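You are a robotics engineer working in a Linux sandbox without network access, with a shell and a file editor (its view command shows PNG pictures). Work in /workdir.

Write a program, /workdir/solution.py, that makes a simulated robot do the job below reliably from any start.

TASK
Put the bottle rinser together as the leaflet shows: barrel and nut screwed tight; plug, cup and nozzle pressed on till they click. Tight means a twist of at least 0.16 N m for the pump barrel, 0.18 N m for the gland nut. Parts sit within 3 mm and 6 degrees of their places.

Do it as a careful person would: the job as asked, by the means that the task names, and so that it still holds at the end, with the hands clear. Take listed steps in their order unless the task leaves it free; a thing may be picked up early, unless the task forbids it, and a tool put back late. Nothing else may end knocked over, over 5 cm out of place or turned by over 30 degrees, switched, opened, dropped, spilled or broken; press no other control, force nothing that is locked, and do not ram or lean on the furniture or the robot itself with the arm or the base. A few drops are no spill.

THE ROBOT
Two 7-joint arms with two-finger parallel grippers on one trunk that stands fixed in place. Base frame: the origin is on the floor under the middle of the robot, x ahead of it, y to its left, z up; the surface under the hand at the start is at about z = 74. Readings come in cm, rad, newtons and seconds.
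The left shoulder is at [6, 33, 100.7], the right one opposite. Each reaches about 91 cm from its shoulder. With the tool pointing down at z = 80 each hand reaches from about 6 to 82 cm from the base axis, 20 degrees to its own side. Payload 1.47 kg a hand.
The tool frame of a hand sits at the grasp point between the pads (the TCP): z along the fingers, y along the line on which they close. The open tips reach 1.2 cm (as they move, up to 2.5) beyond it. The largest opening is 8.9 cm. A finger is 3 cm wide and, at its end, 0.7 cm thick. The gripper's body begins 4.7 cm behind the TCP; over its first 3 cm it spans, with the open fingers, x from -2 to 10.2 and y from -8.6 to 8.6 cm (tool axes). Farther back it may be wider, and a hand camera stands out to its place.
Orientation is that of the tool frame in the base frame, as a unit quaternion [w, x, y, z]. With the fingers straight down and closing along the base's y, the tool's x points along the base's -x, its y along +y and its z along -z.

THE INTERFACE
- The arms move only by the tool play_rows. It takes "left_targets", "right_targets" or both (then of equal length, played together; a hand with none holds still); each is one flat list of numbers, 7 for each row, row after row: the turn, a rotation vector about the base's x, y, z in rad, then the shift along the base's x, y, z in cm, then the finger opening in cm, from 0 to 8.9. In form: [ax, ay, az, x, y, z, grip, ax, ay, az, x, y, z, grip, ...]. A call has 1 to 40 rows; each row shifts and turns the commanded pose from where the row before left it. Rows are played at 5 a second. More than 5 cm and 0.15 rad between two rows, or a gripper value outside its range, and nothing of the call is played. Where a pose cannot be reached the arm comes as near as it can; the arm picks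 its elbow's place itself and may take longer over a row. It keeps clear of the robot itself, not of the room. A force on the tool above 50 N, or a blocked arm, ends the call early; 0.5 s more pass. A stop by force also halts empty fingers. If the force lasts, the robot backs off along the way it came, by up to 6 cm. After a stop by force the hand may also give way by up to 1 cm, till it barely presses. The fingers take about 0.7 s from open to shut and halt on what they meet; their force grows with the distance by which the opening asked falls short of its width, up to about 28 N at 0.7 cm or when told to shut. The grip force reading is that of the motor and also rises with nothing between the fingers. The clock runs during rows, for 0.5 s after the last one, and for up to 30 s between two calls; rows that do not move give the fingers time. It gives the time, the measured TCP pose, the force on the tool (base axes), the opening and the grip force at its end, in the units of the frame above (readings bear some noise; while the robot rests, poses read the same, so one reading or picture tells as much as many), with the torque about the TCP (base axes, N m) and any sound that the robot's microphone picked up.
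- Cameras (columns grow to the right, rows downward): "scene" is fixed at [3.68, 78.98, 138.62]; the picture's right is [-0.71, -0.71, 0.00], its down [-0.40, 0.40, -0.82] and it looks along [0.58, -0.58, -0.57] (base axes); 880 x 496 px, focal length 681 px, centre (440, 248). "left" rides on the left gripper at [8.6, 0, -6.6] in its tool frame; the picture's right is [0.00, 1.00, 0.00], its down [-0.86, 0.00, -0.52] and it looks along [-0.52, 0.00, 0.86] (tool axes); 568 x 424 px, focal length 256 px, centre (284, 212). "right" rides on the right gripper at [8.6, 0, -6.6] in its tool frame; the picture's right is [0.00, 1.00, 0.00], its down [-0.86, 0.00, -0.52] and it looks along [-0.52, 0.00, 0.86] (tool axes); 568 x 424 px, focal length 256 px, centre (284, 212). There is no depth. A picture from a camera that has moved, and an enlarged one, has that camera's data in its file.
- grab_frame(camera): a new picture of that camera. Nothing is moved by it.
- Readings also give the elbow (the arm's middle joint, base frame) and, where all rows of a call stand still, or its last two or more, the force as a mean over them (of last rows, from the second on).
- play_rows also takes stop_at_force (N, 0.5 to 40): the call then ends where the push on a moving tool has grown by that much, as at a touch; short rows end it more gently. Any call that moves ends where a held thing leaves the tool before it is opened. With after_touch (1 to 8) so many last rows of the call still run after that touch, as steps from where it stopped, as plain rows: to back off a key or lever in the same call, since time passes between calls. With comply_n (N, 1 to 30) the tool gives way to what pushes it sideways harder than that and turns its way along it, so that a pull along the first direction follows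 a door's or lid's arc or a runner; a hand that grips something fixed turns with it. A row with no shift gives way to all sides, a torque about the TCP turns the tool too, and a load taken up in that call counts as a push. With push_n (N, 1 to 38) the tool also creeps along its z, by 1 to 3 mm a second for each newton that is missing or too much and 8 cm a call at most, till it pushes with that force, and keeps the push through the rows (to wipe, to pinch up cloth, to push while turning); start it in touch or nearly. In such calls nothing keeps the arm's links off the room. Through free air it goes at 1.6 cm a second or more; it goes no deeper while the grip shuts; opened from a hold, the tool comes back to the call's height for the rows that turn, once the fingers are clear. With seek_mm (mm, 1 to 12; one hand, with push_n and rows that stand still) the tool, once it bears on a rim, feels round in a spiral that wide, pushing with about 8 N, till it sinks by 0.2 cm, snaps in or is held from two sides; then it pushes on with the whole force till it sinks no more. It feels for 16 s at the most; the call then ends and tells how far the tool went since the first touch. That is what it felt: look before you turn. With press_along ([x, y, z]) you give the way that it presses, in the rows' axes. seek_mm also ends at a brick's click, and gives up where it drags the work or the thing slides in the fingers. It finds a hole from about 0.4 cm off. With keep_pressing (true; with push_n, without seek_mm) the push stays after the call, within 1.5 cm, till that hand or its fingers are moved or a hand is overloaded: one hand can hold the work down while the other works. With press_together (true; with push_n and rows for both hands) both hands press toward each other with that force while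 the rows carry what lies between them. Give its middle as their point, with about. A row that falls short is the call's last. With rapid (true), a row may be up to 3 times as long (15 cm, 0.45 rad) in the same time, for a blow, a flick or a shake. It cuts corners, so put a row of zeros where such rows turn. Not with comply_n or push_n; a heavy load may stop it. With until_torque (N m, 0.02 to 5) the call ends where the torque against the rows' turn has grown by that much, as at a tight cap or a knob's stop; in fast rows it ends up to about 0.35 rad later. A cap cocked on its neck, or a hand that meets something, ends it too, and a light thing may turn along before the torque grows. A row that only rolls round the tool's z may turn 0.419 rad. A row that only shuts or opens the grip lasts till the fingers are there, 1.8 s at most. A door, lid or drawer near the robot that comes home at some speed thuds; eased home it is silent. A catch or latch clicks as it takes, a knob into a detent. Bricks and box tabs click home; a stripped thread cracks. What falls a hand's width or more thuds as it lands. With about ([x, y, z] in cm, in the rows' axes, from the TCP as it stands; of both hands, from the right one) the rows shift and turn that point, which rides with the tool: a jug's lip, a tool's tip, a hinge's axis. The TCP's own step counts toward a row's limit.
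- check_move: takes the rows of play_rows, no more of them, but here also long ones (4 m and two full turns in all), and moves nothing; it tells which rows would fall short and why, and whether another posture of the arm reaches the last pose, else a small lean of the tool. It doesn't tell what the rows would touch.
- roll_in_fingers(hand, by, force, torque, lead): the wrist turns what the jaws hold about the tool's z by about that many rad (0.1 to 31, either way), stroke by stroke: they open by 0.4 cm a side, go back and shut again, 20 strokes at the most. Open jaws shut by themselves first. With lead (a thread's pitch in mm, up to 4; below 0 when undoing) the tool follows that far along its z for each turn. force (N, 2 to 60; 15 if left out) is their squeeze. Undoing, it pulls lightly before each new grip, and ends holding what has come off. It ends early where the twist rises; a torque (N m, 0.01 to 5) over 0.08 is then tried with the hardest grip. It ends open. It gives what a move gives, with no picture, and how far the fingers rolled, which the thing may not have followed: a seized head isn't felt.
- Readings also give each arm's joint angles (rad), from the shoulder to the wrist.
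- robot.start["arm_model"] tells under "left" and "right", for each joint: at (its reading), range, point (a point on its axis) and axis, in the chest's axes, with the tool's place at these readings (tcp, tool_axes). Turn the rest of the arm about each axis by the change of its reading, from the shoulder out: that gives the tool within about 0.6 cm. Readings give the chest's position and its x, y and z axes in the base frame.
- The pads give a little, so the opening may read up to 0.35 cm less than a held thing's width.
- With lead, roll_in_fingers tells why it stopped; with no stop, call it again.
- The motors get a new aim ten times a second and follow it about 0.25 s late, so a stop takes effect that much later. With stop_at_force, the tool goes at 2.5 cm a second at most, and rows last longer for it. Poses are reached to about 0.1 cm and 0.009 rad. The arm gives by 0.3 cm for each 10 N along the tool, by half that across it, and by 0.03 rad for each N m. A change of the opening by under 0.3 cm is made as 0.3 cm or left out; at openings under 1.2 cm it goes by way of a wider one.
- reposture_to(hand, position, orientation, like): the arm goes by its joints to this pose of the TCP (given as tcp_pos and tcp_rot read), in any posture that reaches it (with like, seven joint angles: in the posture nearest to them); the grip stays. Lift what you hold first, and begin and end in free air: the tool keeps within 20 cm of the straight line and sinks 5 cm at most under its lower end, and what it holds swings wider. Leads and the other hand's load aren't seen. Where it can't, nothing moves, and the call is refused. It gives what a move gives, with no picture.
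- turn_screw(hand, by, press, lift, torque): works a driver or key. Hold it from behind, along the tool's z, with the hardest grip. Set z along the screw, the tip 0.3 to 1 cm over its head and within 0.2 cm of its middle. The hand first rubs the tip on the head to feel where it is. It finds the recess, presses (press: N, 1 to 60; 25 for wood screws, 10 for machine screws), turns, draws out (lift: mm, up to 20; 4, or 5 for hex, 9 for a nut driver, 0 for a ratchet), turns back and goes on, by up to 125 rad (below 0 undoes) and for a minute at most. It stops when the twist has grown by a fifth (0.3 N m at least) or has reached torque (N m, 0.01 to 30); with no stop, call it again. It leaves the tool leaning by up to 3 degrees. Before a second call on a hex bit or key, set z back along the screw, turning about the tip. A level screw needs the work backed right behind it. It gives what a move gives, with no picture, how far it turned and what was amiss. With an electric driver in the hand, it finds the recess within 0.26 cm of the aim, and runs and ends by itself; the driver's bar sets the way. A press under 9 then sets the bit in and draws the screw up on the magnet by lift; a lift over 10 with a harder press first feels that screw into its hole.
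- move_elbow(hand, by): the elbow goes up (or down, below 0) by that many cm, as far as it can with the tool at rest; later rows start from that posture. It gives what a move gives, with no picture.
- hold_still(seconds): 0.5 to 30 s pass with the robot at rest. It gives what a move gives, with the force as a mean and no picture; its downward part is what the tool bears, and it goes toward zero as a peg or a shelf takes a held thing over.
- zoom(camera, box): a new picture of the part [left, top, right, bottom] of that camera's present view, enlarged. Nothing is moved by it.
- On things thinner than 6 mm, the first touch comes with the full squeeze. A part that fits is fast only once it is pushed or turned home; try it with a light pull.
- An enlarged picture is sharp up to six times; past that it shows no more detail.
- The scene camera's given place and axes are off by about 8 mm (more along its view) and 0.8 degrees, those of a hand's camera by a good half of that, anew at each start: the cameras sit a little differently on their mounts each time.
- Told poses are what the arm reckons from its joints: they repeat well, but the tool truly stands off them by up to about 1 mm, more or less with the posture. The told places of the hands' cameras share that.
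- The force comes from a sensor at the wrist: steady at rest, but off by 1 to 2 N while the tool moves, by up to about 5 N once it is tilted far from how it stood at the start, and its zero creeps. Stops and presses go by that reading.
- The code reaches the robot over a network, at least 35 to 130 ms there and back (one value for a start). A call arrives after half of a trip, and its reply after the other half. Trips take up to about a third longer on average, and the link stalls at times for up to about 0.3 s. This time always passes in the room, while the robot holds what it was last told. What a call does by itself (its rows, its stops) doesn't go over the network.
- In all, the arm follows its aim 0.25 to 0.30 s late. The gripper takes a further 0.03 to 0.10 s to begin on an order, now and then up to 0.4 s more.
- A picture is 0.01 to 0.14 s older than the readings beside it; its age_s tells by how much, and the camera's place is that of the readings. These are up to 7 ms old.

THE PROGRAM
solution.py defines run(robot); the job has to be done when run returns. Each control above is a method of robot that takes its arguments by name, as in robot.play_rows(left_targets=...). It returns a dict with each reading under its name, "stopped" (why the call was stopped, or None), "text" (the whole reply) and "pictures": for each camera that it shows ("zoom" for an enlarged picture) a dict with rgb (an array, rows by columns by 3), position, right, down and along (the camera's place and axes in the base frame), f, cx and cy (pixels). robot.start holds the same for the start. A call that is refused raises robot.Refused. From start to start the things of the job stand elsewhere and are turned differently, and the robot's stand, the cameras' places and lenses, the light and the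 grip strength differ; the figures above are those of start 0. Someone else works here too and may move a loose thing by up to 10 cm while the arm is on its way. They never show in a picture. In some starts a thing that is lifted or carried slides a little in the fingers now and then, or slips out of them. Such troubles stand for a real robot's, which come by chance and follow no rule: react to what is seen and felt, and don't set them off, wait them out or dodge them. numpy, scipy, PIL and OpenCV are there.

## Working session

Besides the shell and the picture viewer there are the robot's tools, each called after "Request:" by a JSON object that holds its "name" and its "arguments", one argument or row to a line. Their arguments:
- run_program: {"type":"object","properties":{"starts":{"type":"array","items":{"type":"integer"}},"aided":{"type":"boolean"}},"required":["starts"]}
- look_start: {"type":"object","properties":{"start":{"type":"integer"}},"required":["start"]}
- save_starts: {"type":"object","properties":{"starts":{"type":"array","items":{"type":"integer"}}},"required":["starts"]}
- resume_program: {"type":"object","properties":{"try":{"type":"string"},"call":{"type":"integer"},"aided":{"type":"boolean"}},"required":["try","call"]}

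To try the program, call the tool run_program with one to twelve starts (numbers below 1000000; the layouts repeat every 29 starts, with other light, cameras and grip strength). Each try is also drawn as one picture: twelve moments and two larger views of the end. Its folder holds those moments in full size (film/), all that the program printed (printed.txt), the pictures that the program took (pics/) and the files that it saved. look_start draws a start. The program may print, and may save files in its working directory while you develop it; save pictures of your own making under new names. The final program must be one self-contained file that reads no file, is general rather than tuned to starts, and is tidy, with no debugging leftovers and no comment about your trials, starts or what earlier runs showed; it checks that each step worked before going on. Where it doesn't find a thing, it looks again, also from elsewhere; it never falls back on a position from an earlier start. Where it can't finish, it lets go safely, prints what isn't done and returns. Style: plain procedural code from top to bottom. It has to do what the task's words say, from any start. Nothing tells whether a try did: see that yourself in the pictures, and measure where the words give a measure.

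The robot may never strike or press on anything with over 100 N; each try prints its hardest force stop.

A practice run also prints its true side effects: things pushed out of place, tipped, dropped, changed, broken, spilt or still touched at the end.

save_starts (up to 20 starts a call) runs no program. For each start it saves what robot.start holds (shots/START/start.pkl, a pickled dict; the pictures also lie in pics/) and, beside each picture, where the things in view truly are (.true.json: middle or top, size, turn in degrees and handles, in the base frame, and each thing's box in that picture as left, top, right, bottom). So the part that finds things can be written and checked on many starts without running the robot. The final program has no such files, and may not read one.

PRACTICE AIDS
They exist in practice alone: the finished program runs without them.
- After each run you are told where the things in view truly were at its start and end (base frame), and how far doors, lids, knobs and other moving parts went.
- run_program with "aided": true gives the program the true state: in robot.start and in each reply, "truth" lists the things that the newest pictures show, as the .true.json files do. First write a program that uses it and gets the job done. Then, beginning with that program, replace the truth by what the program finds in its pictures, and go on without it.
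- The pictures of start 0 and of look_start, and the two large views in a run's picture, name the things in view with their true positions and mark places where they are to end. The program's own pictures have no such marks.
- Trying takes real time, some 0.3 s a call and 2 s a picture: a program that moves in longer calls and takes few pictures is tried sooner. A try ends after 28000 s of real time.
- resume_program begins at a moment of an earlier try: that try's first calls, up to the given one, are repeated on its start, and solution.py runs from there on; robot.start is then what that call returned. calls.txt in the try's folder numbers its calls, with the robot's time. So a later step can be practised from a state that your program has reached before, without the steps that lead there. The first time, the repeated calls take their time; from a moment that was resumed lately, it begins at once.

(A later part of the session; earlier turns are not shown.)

View /workdir/tmp/a.png

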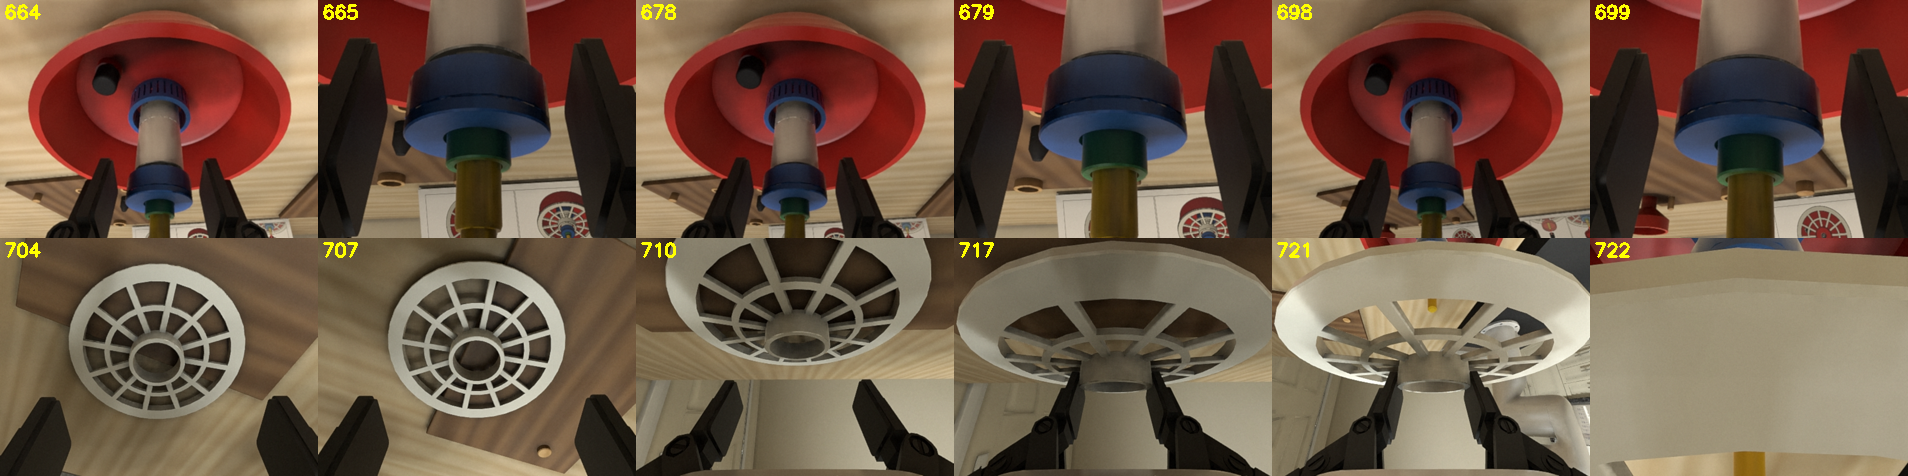

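```bash
cd /workdir && cat src/g_handle.py
```

```text
# ---------------------------------------------------------------- taking and putting down

# Width between the pads, height of the gripped point, its depth behind the finger tips, and
# the tool's pitches against the part with which it can be fitted.
GRIPS = {"bowl": (2.18, 2.4, 0.8, (0, 0.2)), "strainer": (5.39, 1.6, 0.8, (0, 0.25, -0.25)),
         "plug": (1.8, 1.55, 0.55, (0,)), "seal": (0.66, 0.25, 0.15, (0.6, 0.75)),
         "barrel": (3.42, 4.7, 1.5, (0,)), "ball": (1.4, 0.7, 0.45, (0,)),
         "spring": (2.15, 3.75, 0.75, (0,)), "plunger": (0.89, 7.8, 1.6, (0, 0.25, -0.25, 0.45)),
         "bush": (1.81, 1.75, 0.45, (0,)), "nut": (4.2, 1.2, 0.4, (0,)),
         "grid": (5.5, 1.75, 0.33, (-0.65,)), "cup": (5.4, 3.1, 0.5, (0, 0.2)),
         "nozzle": (1.7, 1.1, 0.6, (0,))}
# Heights at which a part may be gripped just to turn it over or to bring it nearer.
SPARE_LEVELS = {"strainer": (1.2, 2.0), "plug": (1.5, 2.05), "seal": (), "barrel": (3.75, 5.0),
                "ball": (0.7,), "spring": (2.25, 3.3), "plunger": (5.8,), "bush": (1.6, 1.95),
                "nut": (0.8, 1.3), "grid": (1.75,), "cup": (3.05,), "nozzle": (0.9, 1.55), "bowl": ()}
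SQUEEZED_TO = {"spring": 1.8}
MOST_LEAN = 1.02


def hold_of(name, pitch, level, aside, depth):
    """The part's pose in the tool frame when the pads take it across its axis."""
    axes = pointing_down((0, 0, 0), 0, pitch)[:3, :3].T
    return frame([aside, 0, tip_reach(GRIPS[name][0]) - depth], axes) @ frame(-level * UP)


def pitch_of(held):
    return np.arctan2(held[0, 2], -held[2, 2])


def wall_hold(pitch, side, depth):
    """The seal stays round only if it is held by its wall; a finger's corner fits into its hole."""
    corner = frame([-1.5, 0, tip_reach(GRIPS["seal"][0])], pointing_down((0, 0, 0), 0, pitch)[:3, :3].T)
    return corner @ frame([-depth / np.tan(2 * pitch), 1.46 * side, depth - height_of("seal")])


def fitting_holds(name):
    """Holds with which the part can be fitted, as (price, held); the best one comes first."""
    _, level, depth, pitches = GRIPS[name]
    if name == "seal":
        return [(0, wall_hold(pitch, side, level + depth)) for pitch in pitches for side in (-1, 1)]
    asides = {"grid": (0.9,), "plug": (0,), "ball": (0, 0.6, -0.6, 1, -1)}.get(name, (0, 0.6, -0.6))
    return [(abs(pitch) + abs(aside) + 5 * higher, hold_of(name, pitch, level, aside, depth - higher))
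            for pitch in pitches for aside in asides for higher in (0, 0.1)]


def spare_holds(name, pitches):
    return [(0.3 * index + 0.4 * abs(aside) + 0.5 * (0.9 - depth), hold_of(name, pitch, level, aside, depth))
            for index, level in enumerate(SPARE_LEVELS[name]) for pitch in pitches
            for aside in (0, -0.65, 0.65, -1.05, 1.05) for depth in (0.9, 0.5, 0.22)]


def openings_for(name):
    """The fingers' opening on their way to the part, and on it."""
    width = GRIPS[name][0]
    return width + (1.0 if name == "seal" else 1.2), SQUEEZED_TO.get(name, width)


def stays_up(name, pose, tool):
    """Whether the finger tips and the camera stay above the level that the part lies on."""
    shut = openings_for(name)[1]
    corners = [(x, y * (shut / 2 + 0.7), tip_reach(shut)) for x in (-1.5, 1.5) for y in (-1, 1)]
    return carry(tool, corners + [(11.5, 0, -5)])[:, 2].min() > lowest_of(name, pose) - 0.05


def grasps_of(name, pose, holds):
    """Yields the ways to take a part with one of these holds as (hand, held, tool), best first."""
    level = turn(UP * np.arctan2(pose[1, 2], pose[0, 2])) @ turn([0, tilt_of(pose), 0])
    spun = [frame(pose[:3, 3], level @ turn(UP * spin)) for spin in YAWS]
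    points, options = np.r_[obstacles(name), points_of(name, pose)], []
    for price, held in holds:
        for tool in np.array(spun) @ inverse(held):
            lean, roll = np.arccos(np.clip(-tool[2, 2], -1, 1)), abs(tool[2, 1])
            if lean < MOST_LEAN and roll < 0.55 and stays_up(name, pose, tool):
                options += [(price + 0.4 * lean + roll + effort(hand, tool), hand, held, tool)
                            for hand in HANDS if within_reach(hand, tool)]
    return cheapest_first(options, lambda hand, _, tool: tightness(hand, tool, openings_for(name), points))


def room_round(spots, name):
    """How far the part would be from the boards and the other parts at these spots, up to 6 cm."""
    rims = [carry(pose, line_edges(rim_of(board))[0]) for board, pose in rig.boards.items()]
    points = np.concatenate(rims + [obstacles(name)[::3]])
    gaps = np.linalg.norm(spots[:, None, :2] - points[:, :2], axis=2).min(axis=1)
    return np.minimum(gaps - size_of(name), 6)


def free_spots(name, hand):
    """Two places on the bare table in front of the hand, well away from everything."""
    spots = np.array([(x, y * SIDE[hand], TABLE) for x in (34, 37, 40, 43) for y in range(2, 32, 2)])
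    room = room_round(spots, name)
    score = room - 0.05 * np.abs(spots[:, :2] - [40, 20 * SIDE[hand]]).sum(axis=1)
    return [spots[index] for index in np.argsort(-score)[:4:3] if room[index] > 1]


def places_for(name, hand, held, lean):
    """Yields tool poses of this lean that put the held part on a free spot, best first."""
    points, options = obstacles(name), []
    level = pointing_down((0, 0, 0), 0, lean)
    if abs(lean) > MOST_LEAN or not stays_up(name, level @ held, level):
        return iter(())
    for index, spot in enumerate(free_spots(name, hand)):
        for yaw in YAWS:
            tool = pointing_down((0, 0, 0), yaw, lean)
            below = [*middle_of(name, tool @ held)[:2], lowest_of(name, tool @ held)]
            tool = shifted(tool, spot - below)
            options.append((0.5 * index + effort(hand, tool), tool))
    found = cheapest_first(options, lambda tool: tightness(hand, tool, openings_for(name), points))
    return (tool for tool, in found)


def plan_standing(name, pose):
    """A grasp of the part and a pose that then stands it on a free spot, or None."""
    pitches = (0, 0.25, -0.25, 0.45, -0.45, 0.62, -0.62, 0.8, -0.8, 0.96, -0.96)
    holds = [(price + 0.3 * abs(pitch_of(held)), held) for price, held in spare_holds(name, pitches)
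             if stays_up(name, np.eye(4), inverse(held))]
    for hand, held, tool in islice(grasps_of(name, pose, fitting_holds(name) + holds), 12):
        for place in places_for(name, hand, held, pitch_of(held)):
            return hand, held, tool, place
    return None


def laying_leans(name, held, tilt):
    """The tool's leans at which it can set the part down with this tilt."""
    leans = [(pitch_of(held) + sign * tilt + np.pi) % (2 * np.pi) - np.pi for sign in (-1, 1)]
    tools = {lean: pointing_down((0, 0, 0), 0, lean) for lean in leans if abs(lean) < MOST_LEAN}
    return [lean for lean, tool in tools.items() if stays_up(name, tool @ held, tool)]


def plan_laying(name, pose):
    """A grasp of the part and a pose that lays it down so that it can be stood up next.

    A part that stands on its head is at least tilted so far that it settles on its side.
    """
    tilt = tilt_of(pose)
    pitches = [sign * tilt + lean for sign in (-1, 1) for lean in (0, 0.3, -0.3, 0.6, -0.6, 0.95, -0.95)]
    for lying in [tilt] if 0.8 < tilt < 1.9 else (np.pi / 2, 1.9, 2.2):
        holds = [hold for hold in spare_holds(name, pitches) if laying_leans(name, hold[1], lying)]
        for hand, held, tool in islice(grasps_of(name, pose, holds), 30):
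            for lean in laying_leans(name, held, lying):
                for place in islice(places_for(name, hand, held, lean), 0, 24, 3):
                    if tilt > 1.9 or plan_standing(name, place @ held):
                        return hand, held, tool, place
    return None


def held_pose(hand):
    return tool_pose(hand) @ rig.held[hand][1]


def is_gripped(hand, name):
    """Whether the fingers stand as far apart as they do on this part; the cup gives a little."""
    expected = GRIPS[name][0] - (0.35 if name == "cup" else 0.1)
    return abs(opening_of(hand) - expected) < (0.2 if name == "spring" else 0.4)


def refit_held(hand):
    """Refits the pose of the part between the pads to a new picture; tells whether it is seen.

    One picture says little about distance, so unless the part has slid or swung round, it is
    moved only across the line of sight.
    """
    name, held = rig.held[hand]
    view = close_up(hand, name, shifted(held_pose(hand), -0.3 * UP), 1)
    pose, gripped = view.tool @ held, carry(view.tool, [0, 0, tip_reach(GRIPS[name][0]) - 0.4])
    sight, across = unit(gripped - view.camera[:3, 3]), view.tool[:3, 1]
    basis = frame(gripped, np.c_[np.cross(across, sight), across, sight])

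    def refitted(start, swing=1e-4):
        slack = (0.1, 0.05, 0.3 if name == "seal" else 1e-4, 1e-4, swing, 1e-4)
        return start if name == "spring" else fit(name, start, [view], (0.1, 0.05, 0.03), slack, basis)

    options = [(0, refitted(pose))]
    if name == "seal":
        options += [(0, refitted(shifted(pose, 0.15 * k * basis[:3, 0]))) for k in (-3, -2, -1, 1, 2)]
    for slide in np.arange(-0.55, GRIPS[name][2] + 0.9, 0.17) if name != "seal" else ():
        slid = fit(name, shifted(pose, -slide * UP), [view], (0.1, 0.05, 0.03), SLIDING)
        if abs(slid[2, 3] - pose[2, 3]) > 0.15:
            options.append((0.04, refitted(slid)))
    for swing in (0, 0.15, -0.15) if name not in ("spring", "seal") else ():
        swung = refitted(basis @ frame(axes=turn([0, swing, 0])) @ inverse(basis) @ pose, 0.1)
        angle = np.linalg.norm(difference(swung, pose)[:3])
        if angle > 0.02:
            options.append((0.06 + 0.4 * angle, swung))
    score, pose = max(((agreement(name, option, view) - doubt, option) for doubt, option in options),
                      key=lambda option: option[0])
    if score > 0.25:
        rig.held[hand] = name, inverse(view.tool) @ pose
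    return score > 0.25 or name == "spring"


def is_held(hand):
    """Whether the part is between the pads as it should be."""
    name = rig.held[hand][0]
    return is_gripped(hand, name) and (name in ("bowl", "ball", "cup") or refit_held(hand))


def see_held(hand):
    if not is_held(hand):
        raise Trouble(f"the {rig.held[hand][0]} is not held as it should be")


def take(name, hand, held, tool, views):
    """Grips a loose part and lifts it a little."""
    pose, (wide, shut) = rig.loose[name], openings_for(name)
    top = points_of(name, pose)[:, 2].max() if name != "bowl" else TABLE + 6
    back = approach_of(tool) * np.clip(top + 2 - carry(tool, hand_points(round(shut, 1)))[:, 2].min(), 2, 7)
    travel(hand, shifted(tool, back), min(wide + 2, OPEN))
    rest(hand)
    if name not in ("spring", "ball"):
        view, others = close_up(hand, name, pose), things(name)
        again = fit(name, pose, views + [view], (0.12, 0.06), SETTLED if tilt_of(pose) < 0.02 else FREE,
                    others=others)
        if agreement(name, again, view, others) < 0.35:
            across = (0.15, 0.15) + (1e-4,) * 4
            again = fit(name, again, [view], (0.2, 0.1, 0.05), across, view.camera, others)
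        if agreement(name, again, view, others) > 0.19:
            tool, pose = again @ inverse(pose) @ tool, again
        elif rig.mishaps % 4 < 3:
            raise Trouble(f"the {name} is no longer where it was")
    rig.grip[hand] = wide
    go(hand, [shifted(tool, back)] * 3)
    move(hand, tool, 1.0, stop_at_force=6)
    rest(hand)
    if np.linalg.norm((tool_pose(hand) - tool)[:3, 3]) > 0.45:
        raise Trouble(f"the fingers met something on their way to the {name}")
    truly = inverse(tool_pose(hand)) @ pose
    set_grip(hand, SQUEEZED_TO.get(name, 0))
    if not is_gripped(hand, name):
        raise Trouble(f"the fingers did not close on the {name}")
    rig.held[hand] = name, shifted(truly, (held - truly)[:3] @ [0, 0, GRIPS[name][1], 1] * [0, 1, 0])
    del rig.loose[name]
    go(hand, [shifted(rig.aim[hand], 2.5 * approach_of(tool))], 0.7)
    rest(hand)
    see_held(hand)


def release(hand, opening, lift):
    """Lets the part go, first only loosely so that the pads still guide it, and draws back."""
    name = rig.held[hand][0]
    rig.held[hand] = None
    if name != "seal":
        set_grip(hand, max(GRIPS[name][0], opening_of(hand)) + 0.4)
    set_grip(hand, max(opening, opening_of(hand) + 0.4))
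    go(hand, [shifted(rig.aim[hand], lift * approach_of(rig.aim[hand]))], 1.5)


def lower(hand, goal, beyond):
    """Goes down to the goal and a little beyond it, till the tool touches something."""
    if not move(hand, shifted(goal, 0.7 * UP), 0.5, stop_at_force=3)["stopped"]:
        move(hand, shifted(goal, -beyond * UP), 0.2, stop_at_force=2.5)
    rest(hand)


def put_down(hand, place):
    """Sets the held part on the table from about this pose of the tool."""
    name = rig.held[hand][0]
    travel(hand, shifted(place, 2.5 * UP))
    rest(hand)
    beyond = 0.3 if is_held(hand) else 1.2
    held = rig.held[hand][1]
    if tilt_of(place @ held) < 0.3:
        place = upright_over(held, (place @ held)[:3, 3], place)
    lower(hand, shifted(place, UP * (TABLE - lowest_of(name, place @ held))), beyond)
    rig.loose[name] = shifted(held_pose(hand), UP * (TABLE - lowest_of(name, held_pose(hand))))
    release(hand, openings_for(name)[0] + (0.6 if name != "seal" else 0), 3)


def upright_over(held, target, like):
    """The tool pose nearest to the given one that holds the part upright with its foot there."""
    tool = frame(axes=tipped((like @ held)[:3, 2]).T @ like[:3, :3])
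    return shifted(tool, target - (tool @ held)[:3, 3])


def shift_seal(pose):
    """Takes the seal round its outside, too lightly to squash it, and sets it down a little aside."""
    points, middle = obstacles("seal"), middle_of("seal", pose)
    start = np.array([*middle[:2], lowest_of("seal", pose)])
    spots = start + 4.5 * CIRCLE
    floors = floor_under(spots[:, None] + np.r_[2.2 * CIRCLE, CIRCLE])
    room = np.linalg.norm(spots[:, None, :2] - points[:, :2], axis=2).min(axis=1, initial=6)
    best = np.argmax(room - 5 * np.ptp(floors, axis=1) - abs(floors.max(axis=1) - start[2]))
    end = np.array([*spots[best, :2], floors[best].max()])
    tools = [pointing_down(start + UP * (tip_reach(3.5) + 0.05), yaw) for yaw in YAWS]
    options = [(effort(hand, tool), hand, tool) for hand in HANDS for tool in tools]
    for hand, tool in cheapest_first(options, lambda hand, tool: tightness(hand, tool, (4.6, 3.5), points)):
        travel(hand, shifted(tool, 2.5 * UP), 4.6)
        lower(hand, tool, 0)
        set_grip(hand, 3.42)
        over = shifted(tool, UP * (max(end[2] - start[2], 0) + 1.1))
        play(hand, rows_through(hand, [over, shifted(over, (end - start) * [1, 1, 0])], 0.8))
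        lower(hand, shifted(rig.aim[hand], UP * (end[2] - start[2] + tool[2, 3] - rig.aim[hand][2, 3])), -0.1)
        set_grip(hand, 4.6)
        rig.loose["seal"] = frame([*rig.aim[hand][:2, 3], end[2]])
        return rise(hand, rig.aim[hand][2, 3] + 3)
    raise Trouble("the fingers can't get at the seal")


def lift_out(name, pose):
    """Takes a part that lies hemmed in by its two ends, and lays it on a free spot."""
    length, points = height_of(name), obstacles(name)
    openings, azimuth = (min(length + 1, OPEN), length), np.arctan2(pose[1, 2], pose[0, 2])
    middle = [*middle_of(name, pose)[:2], lowest_of(name, pose) + 0.3 + tip_reach(length)]
    tools = [pointing_down(middle, azimuth + side * np.pi / 2) @ frame([aside, 0, 0])
             for side in (-1, 1) for aside in (0, 0.6, -0.6, 1.1, -1.1)]
    options = [(effort(hand, tool) + np.linalg.norm(tool[:3, 3] - middle), hand, tool)
               for hand in HANDS for tool in tools if abs(pose[2, 2]) < 0.6 and length < OPEN]
    for hand, tool in cheapest_first(options, lambda hand, tool: tightness(hand, tool, openings, points)):
        for place in places_for(name, hand, inverse(tool) @ pose, 0):
            travel(hand, shifted(tool, 7 * UP), openings[0])
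            lower(hand, tool, 0)
            set_grip(hand, length - 0.5)
            rig.held[hand] = name, inverse(tool) @ rig.loose.pop(name)
            return put_down(hand, place)
    raise Trouble(f"the fingers can't get at the {name}")


def fetch(name):
    """Gets the part into a hand, ready to be fitted; stands it up or frees it first if it has to."""
    if rig.mishaps in (2, 4, 7) and name in rig.loose:
        doubt(name)
    for _ in range(6):
        views = seek(name)
        pose = rig.loose[name]
        for hand, held, tool in grasps_of(name, pose, fitting_holds(name)):
            take(name, hand, held, tool, views)
            return hand
        if name == "seal":
            shift_seal(pose)
        elif plan := plan_standing(name, pose) or plan_laying(name, pose):
            take(name, *plan[:3], views)
            put_down(plan[0], plan[3])
        else:
            lift_out(name, pose)
    raise Trouble(f"the {name} won't come to lie as it should")
```

```bash
cd /workdir && cat src/e_room.py; sed -n 60,200p src/a_head.py
```

```text
# ---------------------------------------------------------------- keeping clear of things

BODY_BOXES = np.array([[(-2.6, -5, -8), (2.8, 5, -4.7)], [(-3.6, -5, -13), (3.6, 5, -8)],
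                       [(-5.9, -1.9, -12.1), (-3, 1.9, -7.7)], [(6.5, -2.2, -10), (11, 2.2, -5.4)],
                       [(2, -1.5, -14), (9, 1.5, -8)], [(-4.8, -4.8, -32), (4.8, 4.8, -13)]])
YAWS = np.arange(24) * np.pi / 12
NEAREST = 21


def hand_boxes(opening):
    return np.concatenate([finger_boxes(opening), BODY_BOXES])


@cache
def hand_points(opening):
    """Points all over the hand in the tool frame, closest together on the fingers."""
    clouds = []
    for low, high in hand_boxes(opening):
        spacing = np.clip(-0.2 * high[2], 0.35, 1.6)
        steps = [np.linspace(a, b, int((b - a) / spacing) + 2) for a, b in zip(low, high)]
        points = np.stack(np.meshgrid(*steps), axis=-1).reshape(-1, 3)
        clouds.append(points[((points == low) | (points == high)).any(axis=1)])
    return np.concatenate(clouds)


def points_of(name, pose):
    return carry(pose, surface_of(name, 0.2 + 0.05 * size_of(name)))


def obstacles(but=None):
    return np.concatenate([points_of(*thing) for thing in things(but)] + [np.zeros((0, 3))])


def clearance(tool, opening, points):
    """How far the hand stays from the furniture and from these points, up to 0.6 cm."""
    local = hand_points(round(opening, 1))
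    hand = carry(tool, local) + np.outer(np.where(local[:, 2] > -1, 0.12, -0.4), UP)
    hand = hand[(hand[:, 2] < TABLE + 3) | (hand[:, 0] > rig.leaflet[0, 3] - 8)]
    room = 0.0
    for margin in (0.15, 0.35, 0.6):
        if (hand[:, 2] < rig.ground[cells_of(hand + margin * CIRCLE[::8, None])]).any():
            break
        room = margin
    near = carry(inverse(tool), points)
    near = near[(np.abs(near - [2.5, 0, -14]) < [9.5, 9.5, 18]).all(axis=1), None]
    boxes = hand_boxes(opening)
    outside = np.maximum(boxes[:, 0] - near, near - boxes[:, 1]).clip(0)
    return np.linalg.norm(outside, axis=2).min(initial=room)


def rise_needed(points, margin=1.5):
    """How far these points must rise to pass over everything; below 0 if they could sink."""
    rise = (rig.ground[cells_of(points + [margin, 0, 0])] - points[:, 2]).max()
    for name, pose in things():
        middle, cloud = middle_of(name, pose), points_of(name, pose)
        radius = np.linalg.norm(cloud[:, :2] - middle[:2], axis=1).max()
        over = np.linalg.norm(points[:, :2] - middle[:2], axis=1) < radius + margin
        rise = max(rise, cloud[:, 2].max() - points[over, 2].min(initial=1e3))
    return rise + margin


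def moving_points(hand, wider):
    """Points of the hand and of what it holds, in the tool frame."""
    clouds = [hand_points(round(opening, 1))[::5] for opening in (opening_of(hand), wider)]
    return np.concatenate(clouds + ([points_of(*rig.held[hand])] if rig.held[hand] else []))


def in_range(hand, pose):
    """The pose, shifted level so that the wrist is neither too far out nor too near the trunk."""
    away = flange_of(hand, pose)
    too_far = np.linalg.norm(away[:2]) - np.sqrt(max(72 ** 2 - max(away[2], 14) ** 2, 0))
    return shifted(pose, [max(NEAREST - away[0], 0), 0, 0] - max(too_far, 0) * unit(away * [1, 1, 0]))


def way_over(hand, goal, joints, opening):
    """Poses that lead up, across over everything and down to the goal.

    The wrist turns the way that its joints allow, and does so well in front of the leaflet.
    """
    start, first, cloud = rig.aim[hand], joints_of(hand), moving_points(hand, opening)
    distance = np.linalg.norm((goal - start)[:2, 3])
    count = int(max(np.abs(joints - first).max() / 0.25, distance / 3)) + 1
    shares = np.linspace(0, 1, count + 1)
    axes = [start[:3, :3]] + [arm_pose(hand, first + share * (joints - first))[0][:3, :3]
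                              for share in shares[1:-1]] + [goal[:3, :3]]
    line = [in_range(hand, frame(start[:3, 3] + share * (goal - start)[:3, 3], turned))
            for share, turned in zip(shares, axes)]
    ways = []
    for limit in (200, 66, 56):
        way = [start] + [shifted(pose, [min(limit - pose[0, 3], 0), 0, 0]) for pose in line] + [goal]
        level = max(pose[2, 3] + rise_needed(carry(pose, cloud)) for pose in way)
        if distance > 6:
            level = max(level, TABLE + 9 - min((cloud @ turned[2]).min() for turned in axes))
        ways.append((level - 0.02 * min(limit, 76), way, level))
        if level < TABLE + 17:
            break
    _, way, level = min(ways, key=lambda option: option[0])
    way = [shifted(pose, UP * max(level - pose[2, 3], 0)) for pose in way]
    return way[:1] + [pose for last, pose in zip(way, way[1:]) if np.abs(pose - last).max() > 1e-3]


def go(hand, poses, step=3.5, **options):
    """A move that must not be stopped."""
    if poses and play(hand, rows_through(hand, poses, step), **options)["stopped"]:
        raise Trouble(f"the {hand} hand was stopped: {rig.reading['stopped']}")


def travel(hand, goal, opening=None):
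    """Takes the hand to the goal, changing its opening once it is up; the other makes room first."""
    if rig.working not in (None, hand):
        park(rig.working)
    rig.working, joints = hand, posture_for(hand, goal)
    if joints is None:
        raise Trouble(f"the {hand} hand can't reach a pose")
    opening = rig.grip[hand] if opening is None else opening
    way = way_over(hand, goal, joints, opening)
    if way[0][2, 3] > rig.aim[hand][2, 3] + 0.1:
        go(hand, way[:1], 2.5)
    rig.grip[hand] = opening
    go(hand, way[1:] or way, 3.0 if rig.held[hand] else 4.5)
    short = np.linalg.norm(difference(tool_pose(hand), way[-1]) * np.repeat([15, 1], 3))
    if short > 2 or abs(joints_of(hand)[4] - joints[4]) > 1.8:
        rise(hand, TABLE + 26)
        high = shifted(way[-1], UP * max(TABLE + 26 - way[-1][2, 3], 0))
        reposture(hand, in_range(hand, high), joints)
        go(hand, way_over(hand, goal, joints, opening))
    if np.abs(rig.aim[hand] - goal).max() > 1e-3:
        go(hand, [goal], 2.5, **({"stop_at_force": 10} if rig.held[hand] else {}))


def rise(hand, level):
    go(hand, [shifted(rig.aim[hand], UP * max(level - rig.aim[hand][2, 3], 0))], 2.5)


def parking_pose(hand):
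    return pointing_down([28, 42 * SIDE[hand], TABLE + 26], 1.4 * SIDE[hand])


def park(hand):
    """Takes the empty hand aside, and brings its elbow back if that has swung far round."""
    rig.working, pose = None, parking_pose(hand)
    travel(hand, pose, OPEN)
    if abs(joints_of(hand)[0] - posture_for(hand, pose)[0]) > 1.3:
        reposture(hand, pose, posture_for(hand, pose))
    rig.working = None


def effort(hand, tool):
    """A rough price for holding the tool so: far out, close in, across, turned round, after a change."""
    away = flange_of(hand, tool)
    facing = unit(away[:2]) @ unit(tool[:2, 0])
    return (max(np.linalg.norm(away) - 62, 0) / 30 + max(NEAREST - away[0], 0) / 8
            + max(-SIDE[hand] * tool[1, 3] - 5, 0) / 15 + 0.1 * (1 - facing) + 0.5 * (facing < -0.85)
            + 0.3 * (rig.working not in (None, hand)))


def awkwardness(joints):
    """A price for a wrist that is near the end of its turn, straight or bent backward."""
    return max(abs(joints[6]) - 2.4, 0) + np.clip(0.3 - joints[5], 0, 0.4) + max(abs(joints[4]) - 1.2, 0)


def cheapest_first(options, surcharge):
    """Yields options, given as (price, ...), by their price plus a surcharge that is slow to
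    work out; a surcharge of None rules an option out. After mishaps chance has a say, too."""
    queue = sorted((option[0] + 0.25 * rig.mishaps * rig.chance.random(), index, False)
                   for index, option in enumerate(options))
    while queue:
        price, index, final = heapq.heappop(queue)
        if final:
            yield options[index][1:]
        elif (more := surcharge(*options[index][1:])) is not None:
            heapq.heappush(queue, (price + more, index, True))


def approach_of(tool):
    """The way that is nearest to straight up and slides the pads along themselves."""
    return unit(UP - tool[2, 1] * tool[:3, 1])


def tightness(hand, tool, openings, points):
    """A price for how narrowly the hand gets to this pose, or None if it doesn't."""
    room = 1.0
    for back in (0, 1, 2.5, 5):
        room = min(room, clearance(shifted(tool, back * approach_of(tool)), openings[0], points))
        if room < 0.1:
            return None
    joints = posture_for(hand, tool)
    if joints is None or posture_for(hand, shifted(tool, 7 * approach_of(tool))) is None:
        return None
    if clearance(tool, openings[1], np.zeros((0, 3))) < 0.1:
        return None
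    return 3 * max(0.45 - room, 0) + awkwardness(joints)

rig = SimpleNamespace()
inverse = np.linalg.inv


class Trouble(Exception):
    """A step did not work out."""


class Lost(Trouble):
    """A part is gone, so trying again is of no use."""


def things(but=None):
    """The parts whose places are known, as (name, pose)."""
    fitted = [(name, shifted(rig.bowl, shift)) for name, shift in rig.fitted.items()]
    return [(name, pose) for name, pose in [*rig.loose.items(), *fitted] if name != but]


# ---------------------------------------------------------------- geometry

def unit(vectors):
    return vectors / np.maximum(np.linalg.norm(vectors, axis=-1, keepdims=True), 1e-9)


def turn(vector):
    return cv2.Rodrigues(np.array(vector, float))[0]


def turn_vector(axes):
    return Rotation.from_matrix(axes).as_rotvec()


def frame(position=(0, 0, 0), axes=np.eye(3)):
    pose = np.eye(4)
    pose[:3, :3], pose[:3, 3] = axes, position
    return pose


def carry(pose, points):
    """Points given in the pose's frame, in the frame that the pose is given in."""
    return np.asarray(points, float) @ pose[:3, :3].T + pose[:3, 3]


def shifted(pose, shift):
    return frame(pose[:3, 3] + shift, pose[:3, :3])


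def heading(azimuth):
    return np.array([np.cos(azimuth), np.sin(azimuth), 0.0])


def tipped(axis):
    """The shortest turn that takes the vertical to this axis."""
    hinge = np.cross(UP, axis) + [1e-8, 0, 0]
    return turn(hinge / np.linalg.norm(hinge) * np.arccos(np.clip(axis[2], -1, 1)))


def tilt_of(pose):
    return np.arccos(np.clip(pose[2, 2], -1, 1))


@cache
def height_of(name):
    return SECTIONS["hub" if name == "grid" else name][:, 1].max()


def radius_of(name):
    return SECTIONS[name][:, 0].max()


@cache
def size_of(name):
    """The radius of a ball round the part."""
    return np.hypot(radius_of(name), height_of(name) / 2)


@cache
def surface_of(name, spacing):
    """Points all over the part, in its own frame."""
    section, rings = SECTIONS[name], []
    if name == "grid":
        section = np.r_[section[:-1], [(2.75, 0.93)], SECTIONS["hub"][2:]]
    for start, end in zip(section, section[1:]):
        count = int(np.linalg.norm(end - start) / spacing) + 1
        for radius, height in np.linspace(start, end, count, endpoint=False):
            angles = np.linspace(0, 2 * np.pi, int(6.3 * radius / spacing) + 1, endpoint=False)
            rings.append(np.c_[radius * np.cos(angles), radius * np.sin(angles), 0 * angles + height])
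    return np.concatenate(rings)


def rim_of(board):
    return np.array([(1, 1, 0), (-1, 1, 0), (-1, -1, 0), (1, -1, 0), (1, 1, 0)]) * [*BOARDS[board], 0] / 2


def middle_of(name, pose):
    return carry(pose, UP * height_of(name) / 2)


def lowest_of(name, pose):
    radii, heights = SECTIONS[name].T
    return pose[2, 3] + (heights * pose[2, 2] - radii * np.sin(tilt_of(pose))).min()


def pointing_down(position, yaw, pitch=0.0):
    """A tool pose with the fingers down; at yaw 0 the camera is on the robot's side."""
    return frame(position, turn(UP * yaw) @ turn([0, np.pi + pitch, 0]))


def tip_reach(opening):
    """How far the finger tips stand beyond the TCP; they swing on a parallel linkage."""
    return np.sqrt(5.5 ** 2 - (opening / 2 - 0.9) ** 2) - 3.0


def finger_boxes(opening):
    """Both fingers' pads, backs and links as (low corner, high corner) in the tool frame."""
    side, tip = opening / 2, tip_reach(opening)
    one = np.array([[(-1.5, side, tip - 3.9), (1.5, side + 0.7, tip)],
                    [(-0.9, side + 0.7, tip - 3.9), (0.9, side + 1.25, tip - 0.6)],
                    [(-1.6, side, -4.7), (1.6, side + 1.6, tip - 3.7)],
                    [(-1.6, side, -8.0), (1.6, 5.6 + 0.34 * opening, min(tip - 5.6, -3.6))]])
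    return np.concatenate([one, np.sort(one * [1, -1, 1], axis=1)])
```

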